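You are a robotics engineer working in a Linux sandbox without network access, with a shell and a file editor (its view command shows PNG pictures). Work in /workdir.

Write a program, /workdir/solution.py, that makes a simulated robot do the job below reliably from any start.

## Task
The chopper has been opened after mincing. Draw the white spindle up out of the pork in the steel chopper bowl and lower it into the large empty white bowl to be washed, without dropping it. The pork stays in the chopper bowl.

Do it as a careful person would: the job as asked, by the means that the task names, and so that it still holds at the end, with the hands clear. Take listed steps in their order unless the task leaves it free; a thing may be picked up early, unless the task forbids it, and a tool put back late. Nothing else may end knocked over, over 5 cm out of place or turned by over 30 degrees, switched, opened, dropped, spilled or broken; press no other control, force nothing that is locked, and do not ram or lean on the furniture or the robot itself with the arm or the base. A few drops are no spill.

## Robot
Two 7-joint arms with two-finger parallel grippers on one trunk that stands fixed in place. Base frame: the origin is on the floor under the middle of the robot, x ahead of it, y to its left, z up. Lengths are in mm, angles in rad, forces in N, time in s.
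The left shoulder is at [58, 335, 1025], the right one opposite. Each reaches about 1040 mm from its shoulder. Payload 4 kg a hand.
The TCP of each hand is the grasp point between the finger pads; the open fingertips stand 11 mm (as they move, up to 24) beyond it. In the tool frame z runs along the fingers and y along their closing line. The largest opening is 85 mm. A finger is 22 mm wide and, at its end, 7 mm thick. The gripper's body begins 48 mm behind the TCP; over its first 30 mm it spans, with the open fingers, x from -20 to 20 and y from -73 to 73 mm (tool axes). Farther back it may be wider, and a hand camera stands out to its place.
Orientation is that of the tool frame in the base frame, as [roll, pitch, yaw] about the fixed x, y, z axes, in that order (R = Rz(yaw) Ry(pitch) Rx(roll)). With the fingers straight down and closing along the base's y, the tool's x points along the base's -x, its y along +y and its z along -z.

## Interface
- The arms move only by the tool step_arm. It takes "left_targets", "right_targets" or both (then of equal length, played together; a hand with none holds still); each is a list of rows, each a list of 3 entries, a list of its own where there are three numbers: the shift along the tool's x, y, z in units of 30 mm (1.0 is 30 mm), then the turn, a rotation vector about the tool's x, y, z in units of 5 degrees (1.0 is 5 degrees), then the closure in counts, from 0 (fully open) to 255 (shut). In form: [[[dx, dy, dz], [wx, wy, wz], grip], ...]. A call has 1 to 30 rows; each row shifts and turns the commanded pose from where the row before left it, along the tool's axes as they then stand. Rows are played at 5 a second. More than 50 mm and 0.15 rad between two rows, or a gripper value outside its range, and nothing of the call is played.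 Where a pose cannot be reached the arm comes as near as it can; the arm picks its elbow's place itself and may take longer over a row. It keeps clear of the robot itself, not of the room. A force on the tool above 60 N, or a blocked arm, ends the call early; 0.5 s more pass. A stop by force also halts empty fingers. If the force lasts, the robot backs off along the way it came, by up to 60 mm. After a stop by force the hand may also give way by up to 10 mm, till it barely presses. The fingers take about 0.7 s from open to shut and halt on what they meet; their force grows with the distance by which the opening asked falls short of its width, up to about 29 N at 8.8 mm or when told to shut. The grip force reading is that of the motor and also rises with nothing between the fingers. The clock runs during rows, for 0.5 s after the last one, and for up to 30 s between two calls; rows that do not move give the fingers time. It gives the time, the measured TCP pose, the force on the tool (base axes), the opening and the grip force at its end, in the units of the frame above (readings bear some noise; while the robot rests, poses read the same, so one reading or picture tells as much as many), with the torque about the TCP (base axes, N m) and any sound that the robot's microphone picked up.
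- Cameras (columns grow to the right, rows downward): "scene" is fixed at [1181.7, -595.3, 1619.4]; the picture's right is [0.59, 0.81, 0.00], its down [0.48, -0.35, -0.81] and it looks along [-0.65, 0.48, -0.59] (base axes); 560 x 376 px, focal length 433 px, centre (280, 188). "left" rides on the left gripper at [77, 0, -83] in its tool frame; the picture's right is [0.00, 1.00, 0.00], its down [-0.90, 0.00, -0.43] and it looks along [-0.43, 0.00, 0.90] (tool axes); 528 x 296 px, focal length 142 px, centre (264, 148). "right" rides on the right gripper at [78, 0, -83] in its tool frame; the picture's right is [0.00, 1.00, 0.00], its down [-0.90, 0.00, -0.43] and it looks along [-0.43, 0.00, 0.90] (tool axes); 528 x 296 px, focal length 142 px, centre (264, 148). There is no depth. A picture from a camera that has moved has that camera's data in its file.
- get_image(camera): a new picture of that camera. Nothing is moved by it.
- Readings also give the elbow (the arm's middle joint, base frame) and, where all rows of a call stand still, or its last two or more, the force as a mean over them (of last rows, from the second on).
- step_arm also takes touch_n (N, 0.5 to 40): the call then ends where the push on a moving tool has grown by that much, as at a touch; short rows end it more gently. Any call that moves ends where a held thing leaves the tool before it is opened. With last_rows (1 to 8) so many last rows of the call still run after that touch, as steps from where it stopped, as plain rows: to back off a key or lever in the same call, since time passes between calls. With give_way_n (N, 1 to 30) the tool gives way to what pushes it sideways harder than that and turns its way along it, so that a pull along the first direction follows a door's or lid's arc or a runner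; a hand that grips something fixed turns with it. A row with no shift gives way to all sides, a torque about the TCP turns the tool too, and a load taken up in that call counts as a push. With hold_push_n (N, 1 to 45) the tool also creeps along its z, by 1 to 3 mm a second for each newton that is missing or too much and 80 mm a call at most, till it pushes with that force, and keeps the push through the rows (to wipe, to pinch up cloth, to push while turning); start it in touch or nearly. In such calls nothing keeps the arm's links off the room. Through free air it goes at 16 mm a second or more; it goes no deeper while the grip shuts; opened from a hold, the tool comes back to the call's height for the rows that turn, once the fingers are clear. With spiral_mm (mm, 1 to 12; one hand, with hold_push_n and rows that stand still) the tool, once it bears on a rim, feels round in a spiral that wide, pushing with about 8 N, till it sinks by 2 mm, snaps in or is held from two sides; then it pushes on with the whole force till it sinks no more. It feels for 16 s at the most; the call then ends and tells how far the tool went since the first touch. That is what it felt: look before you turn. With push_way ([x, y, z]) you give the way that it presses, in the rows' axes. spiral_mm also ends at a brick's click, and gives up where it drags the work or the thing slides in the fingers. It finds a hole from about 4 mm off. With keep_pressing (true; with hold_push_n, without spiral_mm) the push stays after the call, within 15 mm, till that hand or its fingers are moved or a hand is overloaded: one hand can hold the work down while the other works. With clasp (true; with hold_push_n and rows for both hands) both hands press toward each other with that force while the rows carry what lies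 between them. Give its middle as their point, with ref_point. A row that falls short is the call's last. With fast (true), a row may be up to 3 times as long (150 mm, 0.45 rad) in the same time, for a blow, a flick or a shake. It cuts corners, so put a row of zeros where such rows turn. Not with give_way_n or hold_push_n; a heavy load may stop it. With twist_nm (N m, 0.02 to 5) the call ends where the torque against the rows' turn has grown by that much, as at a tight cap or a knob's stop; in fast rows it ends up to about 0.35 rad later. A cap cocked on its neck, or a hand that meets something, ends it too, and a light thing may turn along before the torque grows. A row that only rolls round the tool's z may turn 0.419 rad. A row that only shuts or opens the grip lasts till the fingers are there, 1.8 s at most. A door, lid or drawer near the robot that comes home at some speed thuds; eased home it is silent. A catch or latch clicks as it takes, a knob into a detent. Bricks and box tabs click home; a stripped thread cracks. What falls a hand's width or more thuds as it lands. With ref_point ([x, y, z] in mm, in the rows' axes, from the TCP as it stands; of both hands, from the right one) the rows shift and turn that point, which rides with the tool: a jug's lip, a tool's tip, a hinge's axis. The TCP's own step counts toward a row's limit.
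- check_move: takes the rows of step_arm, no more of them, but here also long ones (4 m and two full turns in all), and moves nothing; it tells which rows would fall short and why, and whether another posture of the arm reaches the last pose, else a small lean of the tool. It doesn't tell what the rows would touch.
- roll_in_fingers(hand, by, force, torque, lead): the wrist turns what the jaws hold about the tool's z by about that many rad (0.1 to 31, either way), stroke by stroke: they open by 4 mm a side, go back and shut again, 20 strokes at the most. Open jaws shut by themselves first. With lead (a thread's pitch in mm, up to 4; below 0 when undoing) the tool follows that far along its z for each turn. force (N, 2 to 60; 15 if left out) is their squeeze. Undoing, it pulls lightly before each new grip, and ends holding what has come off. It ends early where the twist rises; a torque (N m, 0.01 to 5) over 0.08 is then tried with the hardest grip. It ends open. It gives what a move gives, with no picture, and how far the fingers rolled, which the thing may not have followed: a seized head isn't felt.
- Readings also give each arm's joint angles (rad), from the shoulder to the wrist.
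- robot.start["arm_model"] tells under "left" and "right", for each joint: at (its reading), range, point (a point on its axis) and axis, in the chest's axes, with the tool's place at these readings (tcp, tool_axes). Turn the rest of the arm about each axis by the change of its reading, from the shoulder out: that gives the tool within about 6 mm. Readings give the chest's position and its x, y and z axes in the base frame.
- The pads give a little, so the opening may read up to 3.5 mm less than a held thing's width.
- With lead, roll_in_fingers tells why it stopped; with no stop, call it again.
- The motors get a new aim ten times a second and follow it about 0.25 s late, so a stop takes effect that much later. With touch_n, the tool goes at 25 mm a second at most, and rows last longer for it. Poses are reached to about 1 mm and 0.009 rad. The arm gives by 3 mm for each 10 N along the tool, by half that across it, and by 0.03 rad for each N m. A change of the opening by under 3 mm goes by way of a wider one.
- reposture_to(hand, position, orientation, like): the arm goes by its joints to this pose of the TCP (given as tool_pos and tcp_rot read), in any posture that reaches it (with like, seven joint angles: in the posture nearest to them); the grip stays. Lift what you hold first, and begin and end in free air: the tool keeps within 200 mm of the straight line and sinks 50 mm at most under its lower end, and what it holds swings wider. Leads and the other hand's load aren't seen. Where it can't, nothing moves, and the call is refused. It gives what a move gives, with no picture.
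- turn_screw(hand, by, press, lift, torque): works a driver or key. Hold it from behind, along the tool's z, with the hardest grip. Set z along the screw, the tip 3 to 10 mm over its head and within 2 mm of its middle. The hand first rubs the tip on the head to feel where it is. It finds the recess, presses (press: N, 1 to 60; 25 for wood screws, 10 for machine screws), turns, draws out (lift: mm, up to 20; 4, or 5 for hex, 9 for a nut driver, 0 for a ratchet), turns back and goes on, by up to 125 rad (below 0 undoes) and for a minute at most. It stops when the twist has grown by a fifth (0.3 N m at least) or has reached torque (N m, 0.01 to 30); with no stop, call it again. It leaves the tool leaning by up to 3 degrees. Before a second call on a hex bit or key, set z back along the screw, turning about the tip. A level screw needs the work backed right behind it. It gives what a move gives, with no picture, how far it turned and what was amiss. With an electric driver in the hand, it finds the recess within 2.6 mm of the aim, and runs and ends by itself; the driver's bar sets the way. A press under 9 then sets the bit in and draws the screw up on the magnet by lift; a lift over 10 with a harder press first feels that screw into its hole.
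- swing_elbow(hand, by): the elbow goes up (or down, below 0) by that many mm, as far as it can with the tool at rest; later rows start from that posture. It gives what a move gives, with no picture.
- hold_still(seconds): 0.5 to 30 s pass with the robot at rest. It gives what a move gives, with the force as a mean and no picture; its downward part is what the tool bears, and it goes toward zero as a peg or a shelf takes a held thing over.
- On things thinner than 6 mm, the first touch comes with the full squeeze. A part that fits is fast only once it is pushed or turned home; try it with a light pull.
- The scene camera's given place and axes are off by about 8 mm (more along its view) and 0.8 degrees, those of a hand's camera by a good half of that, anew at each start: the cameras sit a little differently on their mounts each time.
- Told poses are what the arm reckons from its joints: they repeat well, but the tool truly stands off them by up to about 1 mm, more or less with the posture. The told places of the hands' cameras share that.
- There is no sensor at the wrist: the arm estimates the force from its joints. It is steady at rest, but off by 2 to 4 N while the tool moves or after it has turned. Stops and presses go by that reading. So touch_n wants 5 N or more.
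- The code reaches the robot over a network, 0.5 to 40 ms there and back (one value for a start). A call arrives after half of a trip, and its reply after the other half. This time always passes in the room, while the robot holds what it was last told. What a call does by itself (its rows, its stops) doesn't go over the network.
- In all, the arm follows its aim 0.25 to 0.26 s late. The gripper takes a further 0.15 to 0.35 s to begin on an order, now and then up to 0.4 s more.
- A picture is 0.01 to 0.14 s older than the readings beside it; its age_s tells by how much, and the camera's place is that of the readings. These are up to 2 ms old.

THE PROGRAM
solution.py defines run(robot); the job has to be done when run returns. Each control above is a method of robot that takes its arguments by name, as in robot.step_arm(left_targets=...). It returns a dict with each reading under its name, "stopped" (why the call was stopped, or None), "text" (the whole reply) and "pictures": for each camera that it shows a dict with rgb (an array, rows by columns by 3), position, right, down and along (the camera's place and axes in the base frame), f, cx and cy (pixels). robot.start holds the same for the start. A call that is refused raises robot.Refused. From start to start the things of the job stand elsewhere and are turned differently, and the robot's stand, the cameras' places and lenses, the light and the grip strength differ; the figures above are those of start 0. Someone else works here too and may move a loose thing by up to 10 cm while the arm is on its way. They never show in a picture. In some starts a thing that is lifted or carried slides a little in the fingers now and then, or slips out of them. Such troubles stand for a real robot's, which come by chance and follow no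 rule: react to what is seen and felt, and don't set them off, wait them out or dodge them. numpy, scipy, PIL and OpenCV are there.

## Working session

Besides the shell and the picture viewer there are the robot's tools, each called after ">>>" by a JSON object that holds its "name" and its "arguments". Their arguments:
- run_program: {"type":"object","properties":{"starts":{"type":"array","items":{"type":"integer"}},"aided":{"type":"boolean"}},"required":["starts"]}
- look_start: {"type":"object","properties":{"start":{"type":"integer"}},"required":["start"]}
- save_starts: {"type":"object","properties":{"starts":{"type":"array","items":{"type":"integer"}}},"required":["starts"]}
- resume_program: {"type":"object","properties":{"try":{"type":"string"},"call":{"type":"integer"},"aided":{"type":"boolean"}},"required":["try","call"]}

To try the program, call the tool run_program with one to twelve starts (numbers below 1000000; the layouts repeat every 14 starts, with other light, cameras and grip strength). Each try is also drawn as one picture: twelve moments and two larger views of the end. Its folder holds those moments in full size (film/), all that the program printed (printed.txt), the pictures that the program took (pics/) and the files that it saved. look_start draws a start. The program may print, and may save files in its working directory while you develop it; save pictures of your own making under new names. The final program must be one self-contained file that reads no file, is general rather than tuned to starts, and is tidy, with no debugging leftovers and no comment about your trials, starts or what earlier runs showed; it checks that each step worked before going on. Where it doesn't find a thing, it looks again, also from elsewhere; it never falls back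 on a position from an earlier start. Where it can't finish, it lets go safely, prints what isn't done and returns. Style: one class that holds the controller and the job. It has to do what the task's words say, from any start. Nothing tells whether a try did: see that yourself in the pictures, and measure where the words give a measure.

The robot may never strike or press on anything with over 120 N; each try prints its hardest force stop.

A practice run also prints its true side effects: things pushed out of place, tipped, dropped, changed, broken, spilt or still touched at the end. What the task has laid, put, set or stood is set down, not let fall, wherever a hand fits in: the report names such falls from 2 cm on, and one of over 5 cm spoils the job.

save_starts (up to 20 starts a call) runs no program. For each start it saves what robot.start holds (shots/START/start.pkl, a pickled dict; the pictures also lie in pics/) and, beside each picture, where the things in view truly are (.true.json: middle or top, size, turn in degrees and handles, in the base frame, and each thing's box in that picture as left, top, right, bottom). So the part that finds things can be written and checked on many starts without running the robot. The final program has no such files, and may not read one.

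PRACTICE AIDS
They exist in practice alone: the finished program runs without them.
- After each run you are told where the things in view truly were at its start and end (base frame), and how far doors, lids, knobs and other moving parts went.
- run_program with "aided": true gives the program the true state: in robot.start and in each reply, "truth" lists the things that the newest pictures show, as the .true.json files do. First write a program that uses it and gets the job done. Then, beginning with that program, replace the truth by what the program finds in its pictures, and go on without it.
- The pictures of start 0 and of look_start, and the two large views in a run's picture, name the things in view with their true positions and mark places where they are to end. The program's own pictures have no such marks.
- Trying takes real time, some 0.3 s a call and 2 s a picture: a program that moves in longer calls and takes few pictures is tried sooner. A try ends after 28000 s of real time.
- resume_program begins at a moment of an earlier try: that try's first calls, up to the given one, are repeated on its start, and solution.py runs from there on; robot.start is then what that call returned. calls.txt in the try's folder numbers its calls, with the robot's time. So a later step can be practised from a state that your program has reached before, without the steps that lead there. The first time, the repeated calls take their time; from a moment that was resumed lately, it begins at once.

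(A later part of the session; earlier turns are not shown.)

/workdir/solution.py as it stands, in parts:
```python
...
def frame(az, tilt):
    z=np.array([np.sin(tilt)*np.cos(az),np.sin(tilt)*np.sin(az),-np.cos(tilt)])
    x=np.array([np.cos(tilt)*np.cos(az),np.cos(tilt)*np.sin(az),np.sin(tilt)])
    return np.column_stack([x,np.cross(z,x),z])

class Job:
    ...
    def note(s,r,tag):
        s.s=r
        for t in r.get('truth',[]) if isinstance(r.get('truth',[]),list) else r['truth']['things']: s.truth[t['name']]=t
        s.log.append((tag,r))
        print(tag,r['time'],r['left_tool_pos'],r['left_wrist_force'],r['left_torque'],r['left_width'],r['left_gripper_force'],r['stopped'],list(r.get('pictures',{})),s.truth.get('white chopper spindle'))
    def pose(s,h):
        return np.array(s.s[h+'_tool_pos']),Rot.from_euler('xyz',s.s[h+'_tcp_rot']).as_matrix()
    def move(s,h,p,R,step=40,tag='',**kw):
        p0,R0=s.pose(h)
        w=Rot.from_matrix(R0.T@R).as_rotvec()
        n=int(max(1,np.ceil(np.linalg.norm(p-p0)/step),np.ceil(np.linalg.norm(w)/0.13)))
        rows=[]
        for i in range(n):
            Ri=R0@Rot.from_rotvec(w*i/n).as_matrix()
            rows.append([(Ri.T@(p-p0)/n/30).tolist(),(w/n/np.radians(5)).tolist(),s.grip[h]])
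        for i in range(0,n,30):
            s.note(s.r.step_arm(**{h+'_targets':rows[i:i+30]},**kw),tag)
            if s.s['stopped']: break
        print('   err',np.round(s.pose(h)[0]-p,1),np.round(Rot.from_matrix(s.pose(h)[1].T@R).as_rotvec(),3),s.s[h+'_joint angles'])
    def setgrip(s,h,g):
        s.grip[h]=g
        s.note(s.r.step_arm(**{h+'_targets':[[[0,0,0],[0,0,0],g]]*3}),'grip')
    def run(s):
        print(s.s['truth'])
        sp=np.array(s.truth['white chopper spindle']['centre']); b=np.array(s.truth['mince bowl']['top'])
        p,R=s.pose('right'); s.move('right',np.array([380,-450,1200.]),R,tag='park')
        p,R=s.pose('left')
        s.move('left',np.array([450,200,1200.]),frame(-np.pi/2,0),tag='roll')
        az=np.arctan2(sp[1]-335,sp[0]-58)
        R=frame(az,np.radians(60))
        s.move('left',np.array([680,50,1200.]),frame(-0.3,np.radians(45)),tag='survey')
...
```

>>> {"name": "run_program", "arguments": {"starts": [1], "aided": true}}

```text
start 1: the program ran to its end; ended at 41 s after 18 calls; force stops 0; side effects: none; picture: runs/002_start1/film.png
truly, at the start (base frame, mm): white chopper spindle middle [781.0, -69.0, 931.0], turned -90.0 degrees; mince bowl top [793.0, 261.0, 857.0], turned -176.0 degrees; steel chopper bowl middle [781.0, -69.0, 916.0], turned -66.0 degrees
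truly, at the end (base frame, mm): white chopper spindle middle [793.0, 262.0, 934.0], turned -66.0 degrees; mince bowl top [793.0, 261.0, 857.0], turned -176.0 degrees; large white bowl middle [793.0, 261.0, 893.0], turned -176.0 degrees; yellow gas hose middle [890.0, 453.0, 827.0]; steel chopper bowl middle [781.0, -69.0, 916.0], turned -66.0 degrees
truly, parts that move: cooker less key slides from 0 (shut) to 2 (open) mm: -0 at the start, -0 to -0 on the way, -0 at the end; cooker more key slides from 0 (shut) to 2 (open) mm: -0 at the start, -0 to -0 on the way, -0 at the end; top left drawer unit drawer slides from 0 (shut) to 495 (open) mm: 0 at the start, 0 to 0 on the way, 0 at the end
] [0.09, 0.38, 0.11] 10.2 31.1 stopped in row 17 (left hand): the force on the tool changed by as much as was asked; the commanded pose now lies on the row's line, as far along as the tool got [] {'name': 'white chopper spindle', 'centre': [793.0, 262.0, 934.0], 'size': [38.0, 38.0, 154.0], 'yaw': -66.0, 'tilt': 0, 'foot_top_z': [857.0, 1011.0]}
   err [0.2 0.6 8.6] [-0.001  0.003  0.001] [0.14, 0.616, 0.08, 1.726, 0.194, -0.25, -0.215]
time: 33.5
left_tool_pos: [793.2, 261.6, 993.6]
left_tcp_rot: [3.141, -1.044, -0.099]
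left_wrist_force: [0.9, -0.4, 2.1]
left_torque: [0.09, 0.38, 0.11]
left_width: 10.2
left_gripper_force: 31.1
left_joint angles: [0.14, 0.616, 0.08, 1.726, 0.194, -0.25, -0.215]
left_elbow: [302.0, 301.9, 1368.0]
right_tool_pos: [380.8, -449.2, 1200.0]
right_tcp_rot: [3.141, 0.0, -3.142]
right_wrist_force: [-2.3, 0.6, -1.6]
right_torque: [-0.21, -0.14, 0.01]
right_width: 85.1
right_gripper_force: 0.1
right_joint angles: [-1.349, 0.382, -1.553, 1.251, 0.4, 1.861, 3.06]
right_elbow: [82.1, -480.0, 1418.1]
left joints allow a turn about the tool's z of: [6.109, -6.109]
chest position: [0.0, 0.0, 1024.7]
chest axes: [[1.0, 0.0, 0.0], [0.0, 1.0, 0.0], [0.0, 0.0, 1.0]]
stopped in row 17 (left hand): the force on the tool changed by as much as was asked; the commanded pose now lies on the row's line, as far along as the tool got
hold 35.1 [793.3, 261.6, 993.6] [0.7, -0.4, 1.5] [0.07, 0.29, 0.11] 10.2 30.4 None [] {'name': 'white chopper spindle', 'centre': [793.0, 262.0, 934.0], 'size': [38.0, 38.0, 154.0], 'yaw': -66.0, 'tilt': 0, 'foot_top_z': [857.0, 1011.0]}
grip 36.8 [793.3, 261.6, 993.6] [0.6, 0.0, 1.6] [0.05, 0.29, 0.04] 52.5 0.1 None [] {'name': 'white chopper spindle', 'centre': [793.0, 262.0, 934.0], 'size': [38.0, 38.0, 154.0], 'yaw': -66.0, 'tilt': 0, 'foot_top_z': [857.0, 1011.0]}
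back 39.3 [724.3, 268.8, 1032.3] [1.7, 1.6, -1.1] [-0.05, 0.11, -0.34] 52.5 0.1 None [] {'name': 'white chopper spindle', 'centre': [793.0, 262.0, 934.0], 'size': [38.0, 38.0, 154.0], 'yaw': -66.0, 'tilt': 0, 'foot_top_z': [857.0, 1011.0]}
   err [-0.2  0.2 -1.5] [0. 0. 0.] [0.147, 0.426, 0.087, 1.918, 0.188, -0.251, -0.199]
back 40.8 [689.1, 271.9, 1134.7] [1.5, 0.2, -0.6] [0.03, 0.01, -0.07] 52.5 0.1 None [] {'name': 'white chopper spindle', 'centre': [793.0, 262.0, 934.0], 'size': [38.0, 38.0, 154.0], 'yaw': -66.0, 'tilt': 0, 'foot_top_z': [857.0, 1011.0]}
   err [-1.  -0.1  0.8] [-0.     0.001 -0.001] [-0.012, 0.211, -0.115, 1.845, 0.241, 0.045, -0.218]
```

```bash
cd /workdir; ls runs/002_start1 runs/002_start1/pics runs/002_start1/film; cut -c1-330 runs/002_start1/printed.txt | grep -v '^right\|^left\|^chest'; cat runs/002_start1/calls.txt | cut -c1-150
```

```text
runs/002_start1:
calls.txt
film
film.png
log.pkl
pics
printed.txt
solution.py

runs/002_start1/film:
00_0s.png
01_7s.png
02_7s.png
03_12s.png
04_18s.png
05_18s.png
06_27s.png
07_27s.png
08_34s.png
09_39s.png
10_39s.png
11_41s.png

runs/002_start1/pics:
000_left.json
000_left.png
000_right.json
000_right.png
000_scene.json
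000_scene.png
start 0.0 [391.2, 242.3, 1183.9] [0.0, 0.0, 0.0] [0.0, 0.0, 0.0] 85.1 0.1 None ['scene', 'right', 'left'] {'name': 'white chopper spindle', 'centre': [781.0, -69.0, 931.0], 'size': [38.0, 38.0, 154.0], 'yaw': -90.0, 'tilt': 0, 'foot_top_z': [854.0, 1008.0]}
[{'name': 'white chopper spindle', 'centre': [781.0, -69.0, 931.0], 'size': [38.0, 38.0, 154.0], 'yaw': -90.0, 'tilt': 0, 'foot_top_z': [854.0, 1008.0]}, {'name': 'mince bowl', 'top': [793.0, 261.0, 857.0], 'size': [85.0, 85.0], 'yaw': -176.0}, {'name': 'steel chopper bowl', 'centre': [781.0, -69.0, 916.0], 'size': [261.0, 211.0
park 3.8 [391.2, 242.3, 1184.0] [-0.2, 1.1, -0.3] [-0.03, -0.04, 0.06] 85.1 0.1 None [] {'name': 'white chopper spindle', 'centre': [781.0, -69.0, 931.0], 'size': [38.0, 38.0, 154.0], 'yaw': -90.0, 'tilt': 0, 'foot_top_z': [854.0, 1008.0]}
   err [ 0.9  0.7 -0.1] [0. 0. 0.] [-1.349, 0.382, -1.553, 1.251, 0.401, 1.861, 3.06]
roll 6.9 [449.9, 199.8, 1199.7] [-1.1, 0.1, -1.0] [0.06, -0.09, 0.04] 85.1 0.0 None [] {'name': 'white chopper spindle', 'centre': [781.0, -69.0, 931.0], 'size': [38.0, 38.0, 154.0], 'yaw': -90.0, 'tilt': 0, 'foot_top_z': [854.0, 1008.0]}
   err [-0.1 -0.2 -0.3] [ 0.002 -0.     0.002] [0.11, 0.276, -0.319, 1.056, 0.087, 1.824, 1.173]
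survey 9.9 [679.8, 50.2, 1200.4] [0.7, 0.0, 0.5] [0.03, 0.05, 0.02] 85.1 0.0 None [] {'name': 'white chopper spindle', 'centre': [781.0, -69.0, 931.0], 'size': [38.0, 38.0, 154.0], 'yaw': -90.0, 'tilt': 0, 'foot_top_z': [854.0, 1008.0]}
   err [-0.2  0.2  0.4] [ 0.001  0.    -0.003] [0.456, 0.365, -0.038, 1.203, 0.201, 0.808, -0.264]
time: 9.9
pre0 11.3 [735.2, -44.1, 1099.7] [0.1, -1.4, 0.0] [0.12, -0.04, 0.23] 85.1 0.1 None [] {'name': 'white chopper spindle', 'centre': [781.0, -69.0, 931.0], 'size': [38.0, 38.0, 154.0], 'yaw': -90.0, 'tilt': 0, 'foot_top_z': [854.0, 1008.0]}
   err [-0.4 -0.4 -0.3] [-0.002 -0.004 -0.001] [0.466, 0.546, -0.059, 1.456, 0.251, 0.093, -0.227]
pre1 12.3 [735.4, -43.6, 1023.4] [0.7, 0.4, 0.0] [0.01, 0.02, 0.01] 85.1 0.0 None [] {'name': 'white chopper spindle', 'centre': [781.0, -69.0, 931.0], 'size': [38.0, 38.0, 154.0], 'yaw': -90.0, 'tilt': 0, 'foot_top_z': [854.0, 1008.0]}
   err [-0.2  0.1  1.4] [-0.001  0.    -0.002] [0.525, 0.635, 0.04, 1.567, 0.232, -0.11, -0.241]
at 13.8 [781.5, -69.7, 990.3] [-0.4, -0.7, 0.4] [0.11, 0.05, 0.29] 85.1 0.1 None [] {'name': 'white chopper spindle', 'centre': [781.0, -69.0, 931.0], 'size': [38.0, 38.0, 154.0], 'yaw': -90.0, 'tilt': 0, 'foot_top_z': [854.0, 1008.0]}
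   err [ 0.5 -0.7 -1.7] [-0.001  0.003 -0.002] [0.513, 0.784, 0.021, 1.382, 0.234, -0.07, -0.239]
grip 16.1 [781.7, -69.2, 990.7] [-1.6, -0.1, -0.4] [-0.05, -0.16, 0.14] 10.2 31.2 None [] {'name': 'white chopper spindle', 'centre': [781.0, -69.0, 931.0], 'size': [38.0, 38.0, 154.0], 'yaw': -90.0, 'tilt': 0, 'foot_top_z': [854.0, 1008.0]}
lift 17.8 [780.6, -69.0, 1012.4] [1.1, -1.9, -4.2] [-0.16, -0.51, 0.15] 10.2 30.6 None [] {'name': 'white chopper spindle', 'centre': [780.0, -68.0, 953.0], 'size': [38.0, 38.0, 154.0], 'yaw': -90.0, 'tilt': 0, 'foot_top_z': [876.0, 1030.0]}
   err [-0.4  0.   0.4] [-0.     0.001 -0.001] [0.501, 0.752, 0.0, 1.367, 0.241, -0.024, -0.234]
lift 19.4 [780.8, -68.7, 1052.1] [1.5, -0.2, -1.6] [-0.04, -0.11, -0.02] 10.2 30.6 None [] {'name': 'white chopper spindle', 'centre': [781.0, -68.0, 992.0], 'size': [38.0, 38.0, 154.0], 'yaw': -90.0, 'tilt': 0, 'foot_top_z': [915.0, 1070.0]}
   err [-0.2  0.3  0.1] [-0.001  0.    -0.003] [0.478, 0.709, -0.044, 1.318, 0.246, 0.07, -0.22]
lift 21.3 [781.2, -68.8, 1151.5] [-0.5, -0.6, -2.9] [-0.1, -0.33, 0.26] 10.2 30.8 None [] {'name': 'white chopper spindle', 'centre': [781.0, -68.0, 1092.0], 'size': [38.0, 38.0, 154.0], 'yaw': -90.0, 'tilt': 0, 'foot_top_z': [1015.0, 1169.0]}
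   err [ 0.2  0.2 -0.5] [-0.001  0.    -0.002] [0.426, 0.635, -0.148, 1.126, 0.23, 0.342, -0.157]
hold 22.8 [781.0, -69.0, 1151.8] [0.6, -0.7, -2.5] [-0.04, -0.19, 0.06] 10.2 30.8 None [] {'name': 'white chopper spindle', 'centre': [781.0, -68.0, 1092.0], 'size': [38.0, 38.0, 154.0], 'yaw': -90.0, 'tilt': 0, 'foot_top_z': [1015.0, 1169.0]}
carry 26.9 [792.1, 259.9, 1150.4] [0.6, -0.5, -2.5] [0.17, -0.29, 0.11] 10.2 30.4 None [] {'name': 'white chopper spindle', 'centre': [792.0, 260.0, 1091.0], 'size': [38.0, 38.0, 154.0], 'yaw': -66.0, 'tilt': 0, 'foot_top_z': [1014.0, 1168.0]}
   err [-0.9 -1.1 -1.6] [ 0.001 -0.004  0.006] [0.021, 0.422, -0.099, 1.491, 0.155, 0.183, -0.129]
lower 29.6 [792.9, 261.2, 1020.4] [-0.5, -0.8, -1.4] [0.14, -0.23, 0.21] 10.2 31.4 None [] {'name': 'white chopper spindle', 'centre': [792.0, 262.0, 961.0], 'size': [38.0, 38.0, 154.0], 'yaw': -66.0, 'tilt': 0, 'foot_top_z': [884.0, 1038.0]}
   err [-0.1  0.2  0.4] [0.    0.003 0.001] [0.105, 0.572, 0.028, 1.698, 0.143, -0.175, -0.143]
touch 33.5 [793.2, 261.6, 993.6] [0.9, -0.4, 2.1] [0.09, 0.38, 0.11] 10.2 31.1 stopped in row 17 (left hand): the force on the tool changed by as much as was asked; the commanded pose now lies on the row's line, as far along as the tool got [] {'name': 'white chopper spindle', 'centre': [793.0, 262.0, 934.0], 'size': [38.0, 38.0
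   err [0.2 0.6 8.6] [-0.001  0.003  0.001] [0.14, 0.616, 0.08, 1.726, 0.194, -0.25, -0.215]
time: 33.5
stopped in row 17 (left hand): the force on the tool changed by as much as was asked; the commanded pose now lies on the row's line, as far along as the tool got
hold 35.1 [793.3, 261.6, 993.6] [0.7, -0.4, 1.5] [0.07, 0.29, 0.11] 10.2 30.4 None [] {'name': 'white chopper spindle', 'centre': [793.0, 262.0, 934.0], 'size': [38.0, 38.0, 154.0], 'yaw': -66.0, 'tilt': 0, 'foot_top_z': [857.0, 1011.0]}
grip 36.8 [793.3, 261.6, 993.6] [0.6, 0.0, 1.6] [0.05, 0.29, 0.04] 52.5 0.1 None [] {'name': 'white chopper spindle', 'centre': [793.0, 262.0, 934.0], 'size': [38.0, 38.0, 154.0], 'yaw': -66.0, 'tilt': 0, 'foot_top_z': [857.0, 1011.0]}
back 39.3 [724.3, 268.8, 1032.3] [1.7, 1.6, -1.1] [-0.05, 0.11, -0.34] 52.5 0.1 None [] {'name': 'white chopper spindle', 'centre': [793.0, 262.0, 934.0], 'size': [38.0, 38.0, 154.0], 'yaw': -66.0, 'tilt': 0, 'foot_top_z': [857.0, 1011.0]}
   err [-0.2  0.2 -1.5] [0. 0. 0.] [0.147, 0.426, 0.087, 1.918, 0.188, -0.251, -0.199]
back 40.8 [689.1, 271.9, 1134.7] [1.5, 0.2, -0.6] [0.03, 0.01, -0.07] 52.5 0.1 None [] {'name': 'white chopper spindle', 'centre': [793.0, 262.0, 934.0], 'size': [38.0, 38.0, 154.0], 'yaw': -66.0, 'tilt': 0, 'foot_top_z': [857.0, 1011.0]}
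   err [-1.  -0.1  0.8] [-0.     0.001 -0.001] [-0.012, 0.211, -0.115, 1.845, 0.241, 0.045, -0.218]
1 3.8 s step_arm
2 6.9 s step_arm
3 9.9 s step_arm
4 11.3 s step_arm
5 12.3 s step_arm
6 13.8 s step_arm
7 16.1 s step_arm
8 17.8 s step_arm
9 19.4 s step_arm
10 21.3 s step_arm
11 22.8 s hold_still
12 26.9 s step_arm
13 29.6 s step_arm
14 33.5 s step_arm
15 35.1 s hold_still
16 36.8 s step_arm
17 39.3 s step_arm
18 40.8 s step_arm
```

View /workdir/runs/002_start1/film.png

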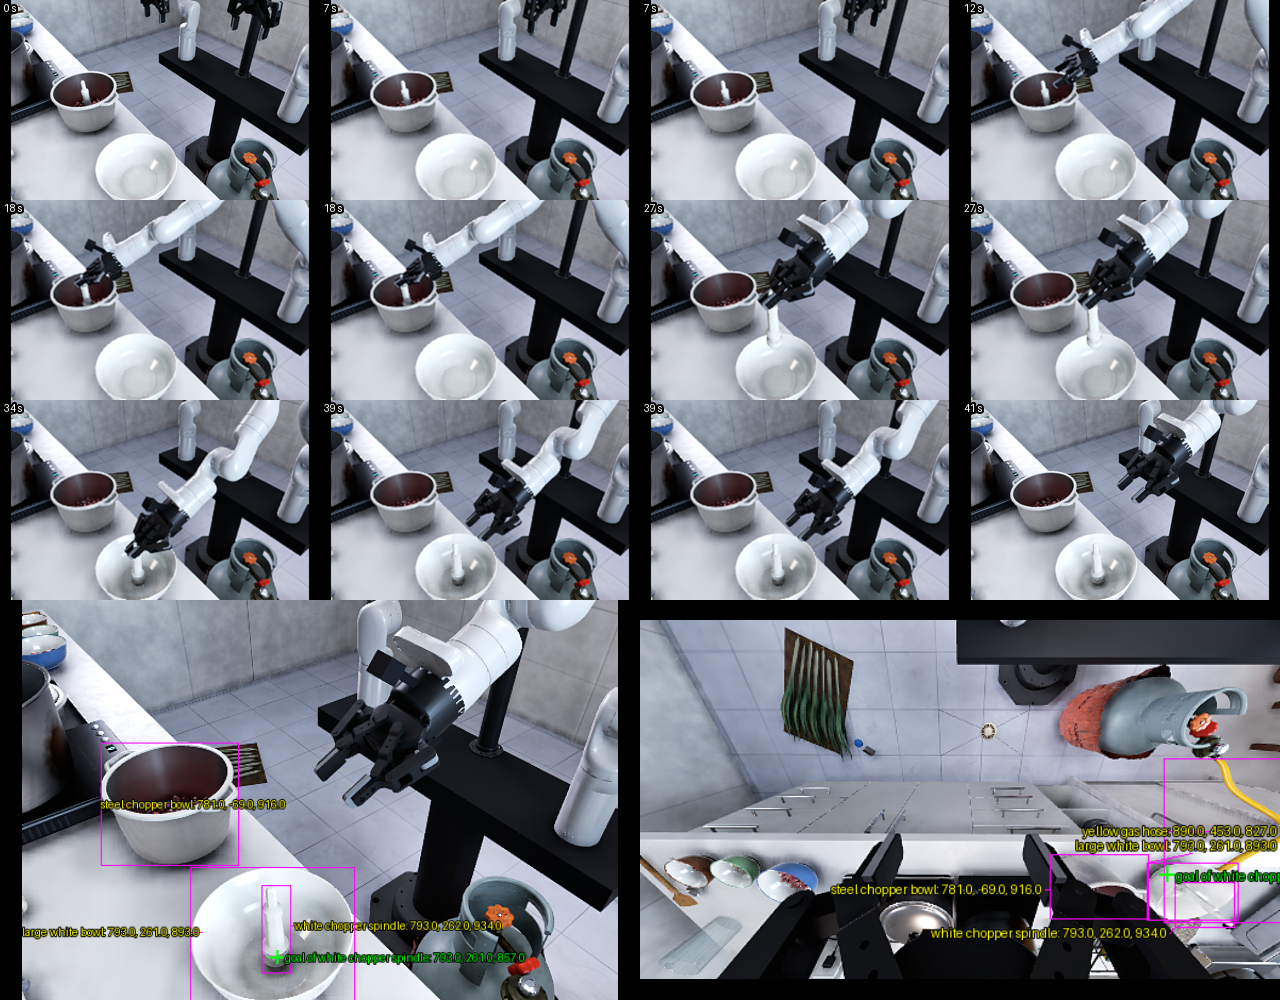

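```bash
cd /workdir; python3 - <<'E'
s=open('solution.py').read()
a=s.index("    def run(s):")
s=s[:a]+'''    def pic(s,tag,*cams):
        for c in cams:
            r=s.r.get_image(camera=c)
            for t in r.get('truth',[]): s.truth[t['name']]=t
            s.log.append(('pic_'+tag,r))
    def run(s):
        try: s.job()
        finally: pickle.dump(s.log,open('log.pkl','wb'))
    def job(s):
        SP=lambda: np.array(s.truth['white chopper spindle']['centre'])
        B=lambda: np.array(s.truth['mince bowl']['top'])
        p,R=s.pose('right'); s.move('right',np.array([380,-400,1200.]),R,tag='park')
        s.move('left',np.array([450,200,1200.]),frame(-np.pi/2,0),tag='roll')
        s.move('left',np.array([680,50,1200.]),frame(-0.3,np.radians(60)),tag='survey')
        s.pic('survey','left','scene')
        sp=SP()
        az=np.arctan2(sp[1]-335,sp[0]-58)
        R=frame(az,np.radians(60))
        g=np.array([sp[0],sp[1],990])
        s.move('left',g-R[:,2]*60+[0,0,80],R,tag='pre0'); s.pic('pre0','left')
        sp=SP();g=np.array([sp[0],sp[1],992])
        s.move('left',g-R[:,2]*60,R,tag='pre1'); s.pic('pre1','left')
        sp=SP();g=np.array([sp[0],sp[1],992])
        s.move('left',g,R,step=15,tag='at'); s.pic('at','left')
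        s.setgrip('left',255); s.pic('grip','left')
        s.move('left',g+[0,0,40],R,step=6,tag='lift')
        s.move('left',g+[0,0,160],R,step=15,tag='lift'); s.pic('lifted','left','scene')
        b=B()
        az=np.arctan2(b[1]-335,b[0]-58)
        R=frame(az,np.radians(60))
        s.move('left',np.array([b[0],b[1],1152]),R,step=25,tag='carry'); s.pic('carry','left','scene')
        b=B()
        s.move('left',np.array([b[0],b[1],1020]),R,step=20,tag='lower'); s.pic('lower','left')
        s.move('left',np.array([b[0],b[1],985]),R,step=2,tag='touch',touch_n=5)
        s.note(s.r.hold_still(seconds=1),'hold')
        s.setgrip('left',100)
        p,R=s.pose('left')
        s.move('left',p-R[:,2]*80,R,step=15,tag='back'); s.pic('back','left')
        s.move('left',p-R[:,2]*120+[0,0,80],R,step=25,tag='back'); s.pic('end','left','scene')
def run(robot): Job(robot).run()
'''
s=s.replace("r['stopped'],list(r.get('pictures',{})),s.truth.get('white chopper spindle'))","r['stopped'],[s.truth['white chopper spindle'].get(k) for k in('centre','tilt')],s.truth['mince bowl']['top'],[l for l in r['text'].split('\\n') if 'ound' in l or 'heard' in l])")
s=s.replace("        print('   err'","        if 0: print('   err'")
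open('solution.py','w').write(s)
E
```

```text
(no output)
```

>>> {"name": "run_program", "arguments": {"starts": [0,2,3,4,5,6,7,8,9,10,11,12], "aided": true}}

```text
start 0: the program ran to its end; ended at 34 s after 30 calls; force stops 0; side effects: none; picture: runs/003_start0/film.png
truly, at the start (base frame, mm): white chopper spindle middle [781.0, -119.0, 931.0], turned -90.0 degrees; mince bowl top [822.0, 200.0, 857.0], turned 171.0 degrees
truly, at the end (base frame, mm): white chopper spindle middle [825.0, 201.0, 934.0], turned -70.0 degrees; mince bowl top [822.0, 200.0, 857.0], turned 171.0 degrees; large white bowl middle [822.0, 200.0, 893.0], turned 171.0 degrees; yellow gas hose middle [890.0, 403.0, 827.0]; steel chopper bowl middle [781.0, -119.0, 916.0], turned -66.0 degrees
truly, parts that move: cooker less key slides from 0 (shut) to 2 (open) mm: -0 at the start, -0 to -0 on the way, -0 at the end; top left drawer unit drawer slides from 0 (shut) to 495 (open) mm: 0 at the start, 0 to 0 on the way, 0 at the end; cooker more key slides from 0 (shut) to 2 (open) mm: -0 at the start, -0 to -0 on the way, -0 at the end; cooker power key slides from 0 (shut) to 2 (open) mm: -0 at the start, -0 to -0 on the way, -0 at the end
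start 0.0 [413.4, 199.8, 1127.2] [0.0, 0.0, 0.0] [0.0, 0.0, 0.0] 85.3 0.2 None [[781.0, -119.0, 931.0], 0] [822.0, 200.0, 857.0] []
park 1.7 [413.4, 199.9, 1127.1] [1.4, -0.5, 0.8] [0.21, 0.17, 0.09] 85.3 0.1 None [[781.0, -119.0, 931.0], 0] [822.0, 200.0, 857.0] []
roll 4.8 [449.4, 200.1, 1200.3] [1.6, 0.8, -1.4] [-0.3, 0.34, 0.04] 85.3 0.1 None [[781.0, -119.0, 931.0], 0] [822.0, 200.0, 857.0] []
survey 8.1 [680.2, 49.8, 1199.3] [3.7, 1.3, 1.2] [-0.28, 0.5, 0.15] 85.3 0.0 None [[781.0, -119.0, 931.0], 0] [822.0, 200.0, 857.0] []
pre0 9.6 [738.4, -91.0, 1100.1] [1.1, 1.3, 1.6] [-0.29, 0.34, 0.19] 85.3 0.1 None [[781.0, -119.0, 931.0], 0] [822.0, 200.0, 857.0] []
pre1 10.5 [736.2, -92.0, 1022.6] [2.2, 1.2, -0.6] [-0.29, 0.32, 0.06] 85.3 0.1 None [[781.0, -119.0, 931.0], 0] [822.0, 200.0, 857.0] []
at 12.2 [780.4, -118.8, 991.0] [3.6, 1.3, -0.5] [-0.19, 0.43, 0.1] 85.3 0.0 None [[781.0, -119.0, 931.0], 0] [822.0, 200.0, 857.0] []
grip 14.3 [779.9, -119.1, 990.6] [3.0, 0.5, 0.5] [-0.02, 0.66, 0.05] 10.5 28.8 None [[781.0, -119.0, 931.0], 0] [822.0, 200.0, 857.0] []
lift 16.3 [781.2, -119.0, 1033.0] [1.1, 3.6, -1.0] [-0.53, 0.13, -0.29] 10.5 28.9 None [[782.0, -119.0, 973.0], 0] [822.0, 200.0, 857.0] []
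lift 18.4 [780.6, -118.8, 1152.3] [3.6, 1.2, -0.1] [-0.24, 0.44, -0.07] 10.5 28.9 None [[782.0, -118.0, 1093.0], 0] [822.0, 200.0, 857.0] []
carry 21.5 [820.5, 200.9, 1150.4] [3.2, 1.1, 0.3] [-0.09, 0.46, 0.2] 10.5 28.6 None [[822.0, 201.0, 1091.0], 0] [822.0, 200.0, 857.0] []
lower 23.5 [821.8, 199.0, 1020.2] [2.5, 3.1, 1.4] [-0.28, 0.66, 0.02] 10.5 28.8 None [[823.0, 199.0, 961.0], 0] [822.0, 200.0, 857.0] []
touch 27.4 [822.8, 200.8, 993.7] [0.3, -3.6, -0.2] [0.07, -0.31, 0.65] 10.5 28.6 stopped in row 17 (left hand): the force on the tool changed by as much as was asked; the commanded pose now lies on the row's line, as far along as the tool got [[824.0, 201.0, 934.0], 0] [822.0, 200.0, 857.0] []
hold 28.9 [822.8, 200.8, 993.7] [-0.1, -3.8, -0.5] [0.06, -0.35, 0.68] 10.5 28.6 None [[824.0, 201.0, 934.0], 0] [822.0, 200.0, 857.0] []
grip 30.6 [822.8, 200.9, 993.8] [-0.8, -3.1, -0.4] [0.06, -0.37, 0.59] 52.1 0.1 None [[825.0, 201.0, 934.0], 0] [822.0, 200.0, 857.0] []
back 32.3 [754.3, 212.3, 1033.4] [-0.3, -2.1, -1.2] [-0.13, -0.27, 0.48] 52.1 0.0 None [[825.0, 201.0, 934.0], 0] [822.0, 200.0, 857.0] []
back 33.9 [720.0, 219.6, 1134.0] [0.3, 0.3, -0.9] [-0.26, -0.25, 0.04] 52.1 0.1 None [[825.0, 201.0, 934.0], 0] [822.0, 200.0, 857.0] []

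start 2: the program ran to its end; ended at 36 s after 30 calls; force stops 0; side effects: none; picture: runs/003_start2/film.png
truly, at the start (base frame, mm): white chopper spindle middle [781.0, -119.0, 931.0], turned -90.0 degrees; mince bowl top [763.0, 214.0, 857.0], turned 91.0 degrees; steel chopper bowl middle [781.0, -119.0, 916.0], turned -66.0 degrees
truly, at the end (base frame, mm): white chopper spindle middle [763.0, 213.0, 934.0], turned -68.0 degrees; mince bowl top [763.0, 214.0, 857.0], turned 91.0 degrees; large white bowl middle [763.0, 214.0, 893.0], turned 91.0 degrees; yellow gas hose middle [890.0, 403.0, 827.0]; steel chopper bowl middle [781.0, -119.0, 916.0], turned -66.0 degrees
truly, parts that move: top left drawer unit drawer slides from 0 (shut) to 495 (open) mm: 0 at the start, 0 to 0 on the way, 0 at the end; cooker less key slides from 0 (shut) to 2 (open) mm: -0 at the start, -0 to -0 on the way, -0 at the end; cooker more key slides from 0 (shut) to 2 (open) mm: -0 at the start, -0 to -0 on the way, -0 at the end; cooker power key slides from 0 (shut) to 2 (open) mm: -0 at the start, -0 to -0 on the way, -0 at the end
start 0.0 [310.6, 212.2, 1223.6] [0.0, 0.0, 0.0] [0.0, 0.0, 0.0] 85.3 0.1 None [[781.0, -119.0, 931.0], 0] [763.0, 214.0, 857.0] []
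park 3.7 [310.6, 212.3, 1223.7] [-0.3, -0.6, -0.2] [0.25, -0.02, -0.13] 85.3 0.0 None [[781.0, -119.0, 931.0], 0] [763.0, 214.0, 857.0] []
roll 6.8 [450.3, 200.1, 1200.3] [-3.3, 1.2, -0.1] [-0.34, -0.75, 0.48] 85.3 0.1 None [[781.0, -119.0, 931.0], 0] [763.0, 214.0, 857.0] []
survey 10.1 [679.5, 49.6, 1201.7] [-3.6, -0.3, 1.8] [0.12, -0.11, 0.63] 85.3 0.1 None [[781.0, -119.0, 931.0], 0] [763.0, 214.0, 857.0] []
pre0 11.7 [736.8, -91.6, 1098.5] [-4.6, -0.6, 0.5] [0.25, -0.36, 0.75] 85.3 0.0 None [[781.0, -119.0, 931.0], 0] [763.0, 214.0, 857.0] []
pre1 12.6 [737.6, -90.8, 1023.3] [-3.6, 0.1, 1.6] [0.21, -0.14, 0.56] 85.3 0.1 None [[781.0, -119.0, 931.0], 0] [763.0, 214.0, 857.0] []
at 14.1 [781.4, -119.7, 991.6] [-3.6, 1.0, 1.6] [0.02, -0.16, 0.54] 85.3 0.1 None [[781.0, -119.0, 931.0], 0] [763.0, 214.0, 857.0] []
grip 16.2 [780.9, -119.7, 990.9] [-3.9, 0.9, 2.2] [0.02, -0.04, 0.5] 10.5 27.1 None [[781.0, -119.0, 931.0], 0] [763.0, 214.0, 857.0] []
lift 18.3 [781.1, -118.2, 1033.6] [-4.3, -0.8, 1.2] [0.26, -0.09, 0.65] 10.5 26.4 None [[781.0, -118.0, 974.0], 0] [763.0, 214.0, 857.0] []
lift 20.4 [780.8, -118.4, 1151.5] [-3.4, -0.8, 2.6] [0.24, 0.05, 0.72] 10.5 27.1 None [[781.0, -118.0, 1091.0], 0] [763.0, 214.0, 857.0] []
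carry 23.7 [763.0, 213.7, 1150.0] [-4.1, 0.2, 1.9] [-0.12, -0.09, 0.58] 10.5 26.6 None [[763.0, 214.0, 1090.0], 0] [763.0, 214.0, 857.0] []
lower 25.6 [763.1, 213.7, 1020.2] [-3.9, -0.6, 2.0] [0.05, -0.08, 0.74] 10.5 27.0 None [[763.0, 214.0, 960.0], 0] [763.0, 214.0, 857.0] []
touch 29.4 [763.2, 213.7, 993.9] [0.1, -0.2, 0.9] [0.08, 0.03, -0.01] 10.5 26.3 stopped in row 16 (left hand): the force on the tool changed by as much as was asked; the commanded pose now lies on the row's line, as far along as the tool got [[763.0, 214.0, 934.0], 0] [763.0, 214.0, 857.0] []
hold 30.9 [763.2, 213.7, 993.9] [0.2, -0.2, 0.9] [0.09, 0.11, -0.02] 10.5 26.8 None [[763.0, 214.0, 934.0], 0] [763.0, 214.0, 857.0] []
grip 32.6 [762.5, 213.1, 993.8] [0.5, -0.1, 0.8] [0.0, 0.08, -0.11] 51.6 0.0 None [[763.0, 213.0, 934.0], 0] [763.0, 214.0, 857.0] []
back 34.3 [694.5, 225.5, 1033.9] [-0.1, -0.5, -0.4] [0.02, -0.06, -0.02] 51.6 0.0 None [[763.0, 213.0, 934.0], 0] [763.0, 214.0, 857.0] []
back 35.9 [660.4, 230.4, 1134.3] [0.1, 0.7, 0.1] [-0.12, -0.04, -0.28] 51.6 0.0 None [[763.0, 213.0, 934.0], 0] [763.0, 214.0, 857.0] []

start 3: the program ran to its end; ended at 37 s after 30 calls; force stops 0; side effects: none; picture: runs/003_start3/film.png
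truly, at the start (base frame, mm): white chopper spindle middle [781.0, -119.0, 931.0], turned -90.0 degrees; mince bowl top [786.0, 179.0, 857.0], turned 177.0 degrees
truly, at the end (base frame, mm): white chopper spindle middle [787.0, 179.0, 934.0], turned -71.0 degrees; mince bowl top [786.0, 179.0, 857.0], turned 177.0 degrees; large white bowl middle [786.0, 179.0, 893.0], turned 177.0 degrees; steel chopper bowl middle [781.0, -119.0, 916.0], turned -66.0 degrees; yellow gas hose middle [890.0, 403.0, 827.0]
truly, parts that move: top left drawer unit drawer slides from 0 (shut) to 495 (open) mm: 0 at the start, 0 to 0 on the way, 0 at the end; cooker less key slides from 0 (shut) to 2 (open) mm: -0 at the start, -0 to -0 on the way, -0 at the end; cooker more key slides from 0 (shut) to 2 (open) mm: -0 at the start, -0 to -0 on the way, -0 at the end; cooker power key slides from 0 (shut) to 2 (open) mm: -0 at the start, -0 to -0 on the way, -0 at the end
0.0 [341.0, 158.7, 1203.2] [0.0, 0.0, 0.0] [0.0, 0.0, 0.0] 85.3 0.1 None [[781.0, -119.0, 931.0], 0] [786.0, 179.0, 857.0] []
park 4.7 [340.9, 158.7, 1203.2] [-0.8, -0.4, -0.2] [-0.01, -0.07, 0.03] 85.3 0.1 None [[781.0, -119.0, 931.0], 0] [786.0, 179.0, 857.0] []
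roll 7.8 [450.0, 200.8, 1200.7] [1.9, -4.0, -1.0] [0.65, 0.26, -0.11] 85.3 0.0 None [[781.0, -119.0, 931.0], 0] [786.0, 179.0, 857.0] []
survey 11.1 [680.1, 48.8, 1201.0] [5.4, -2.5, -0.5] [-0.13, -0.02, -0.22] 85.3 0.1 None [[781.0, -119.0, 931.0], 0] [786.0, 179.0, 857.0] []
pre0 12.6 [736.9, -91.0, 1099.3] [4.3, -1.9, 0.2] [-0.12, -0.07, -0.51] 85.3 0.1 None [[781.0, -119.0, 931.0], 0] [786.0, 179.0, 857.0] []
pre1 13.5 [737.1, -90.9, 1022.5] [4.5, -1.8, 0.2] [-0.15, 0.04, -0.42] 85.3 0.1 None [[781.0, -119.0, 931.0], 0] [786.0, 179.0, 857.0] []
at 15.0 [780.0, -118.7, 991.6] [3.5, -2.3, -0.3] [-0.27, -0.11, -0.24] 85.3 0.0 None [[781.0, -119.0, 931.0], 0] [786.0, 179.0, 857.0] []
grip 17.1 [780.1, -119.1, 991.2] [4.3, -2.7, -0.1] [-0.16, -0.08, -0.23] 10.4 38.2 None [[780.0, -120.0, 931.0], 0] [786.0, 179.0, 857.0] []
lift 19.0 [781.3, -119.3, 1032.0] [5.7, -3.5, -1.5] [-0.15, -0.11, -0.33] 10.4 38.3 None [[782.0, -120.0, 972.0], 0] [786.0, 179.0, 857.0] []
lift 21.3 [781.0, -118.6, 1152.1] [6.6, -2.0, -1.3] [-0.29, 0.02, -0.47] 10.4 37.6 None [[781.0, -119.0, 1092.0], 0] [786.0, 179.0, 857.0] []
carry 24.4 [785.5, 178.7, 1150.5] [4.4, -2.3, 0.2] [-0.14, 0.02, -0.24] 10.4 38.0 None [[786.0, 178.0, 1090.0], 0] [786.0, 179.0, 857.0] []
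lower 26.4 [786.3, 179.1, 1019.2] [4.8, -2.9, 0.6] [-0.23, 0.23, -0.09] 10.4 37.2 None [[787.0, 179.0, 959.0], 0] [786.0, 179.0, 857.0] []
touch 30.4 [786.0, 179.1, 994.2] [0.4, 0.9, -0.1] [-0.01, 0.0, -0.11] 10.4 37.8 stopped in row 17 (left hand): the force on the tool changed by as much as was asked; the commanded pose now lies on the row's line, as far along as the tool got [[786.0, 178.0, 934.0], 0] [786.0, 179.0, 857.0] []
hold 31.9 [786.0, 179.0, 994.2] [0.5, 1.1, 0.0] [0.0, 0.0, -0.11] 10.4 37.6 None [[786.0, 178.0, 934.0], 0] [786.0, 179.0, 857.0] []
grip 33.8 [785.1, 179.4, 994.5] [0.3, 0.7, -1.7] [0.07, -0.29, -0.17] 52.5 0.1 None [[787.0, 179.0, 934.0], 0] [786.0, 179.0, 857.0] []
back 35.7 [717.7, 193.6, 1033.8] [1.1, 0.3, -1.6] [0.17, -0.19, -0.11] 52.5 0.2 None [[787.0, 179.0, 934.0], 0] [786.0, 179.0, 857.0] []
back 37.2 [682.5, 200.7, 1134.1] [0.6, -0.1, -1.4] [0.21, -0.17, -0.01] 52.5 0.0 None [[787.0, 179.0, 934.0], 0] [786.0, 179.0, 857.0] []

start 4: the program ran to its end; ended at 38 s after 30 calls; force stops 0; side effects: none; picture: runs/003_start4/film.png
truly, at the start (base frame, mm): white chopper spindle middle [781.0, -119.0, 931.0], turned -90.0 degrees; mince bowl top [780.0, 215.0, 857.0], turned 177.0 degrees
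truly, at the end (base frame, mm): white chopper spindle middle [782.0, 216.0, 934.0], turned -68.0 degrees; mince bowl top [780.0, 215.0, 857.0], turned 177.0 degrees; large white bowl middle [780.0, 215.0, 893.0], turned 177.0 degrees; yellow gas hose middle [890.0, 403.0, 827.0]; steel chopper bowl middle [781.0, -119.0, 916.0], turned -66.0 degrees
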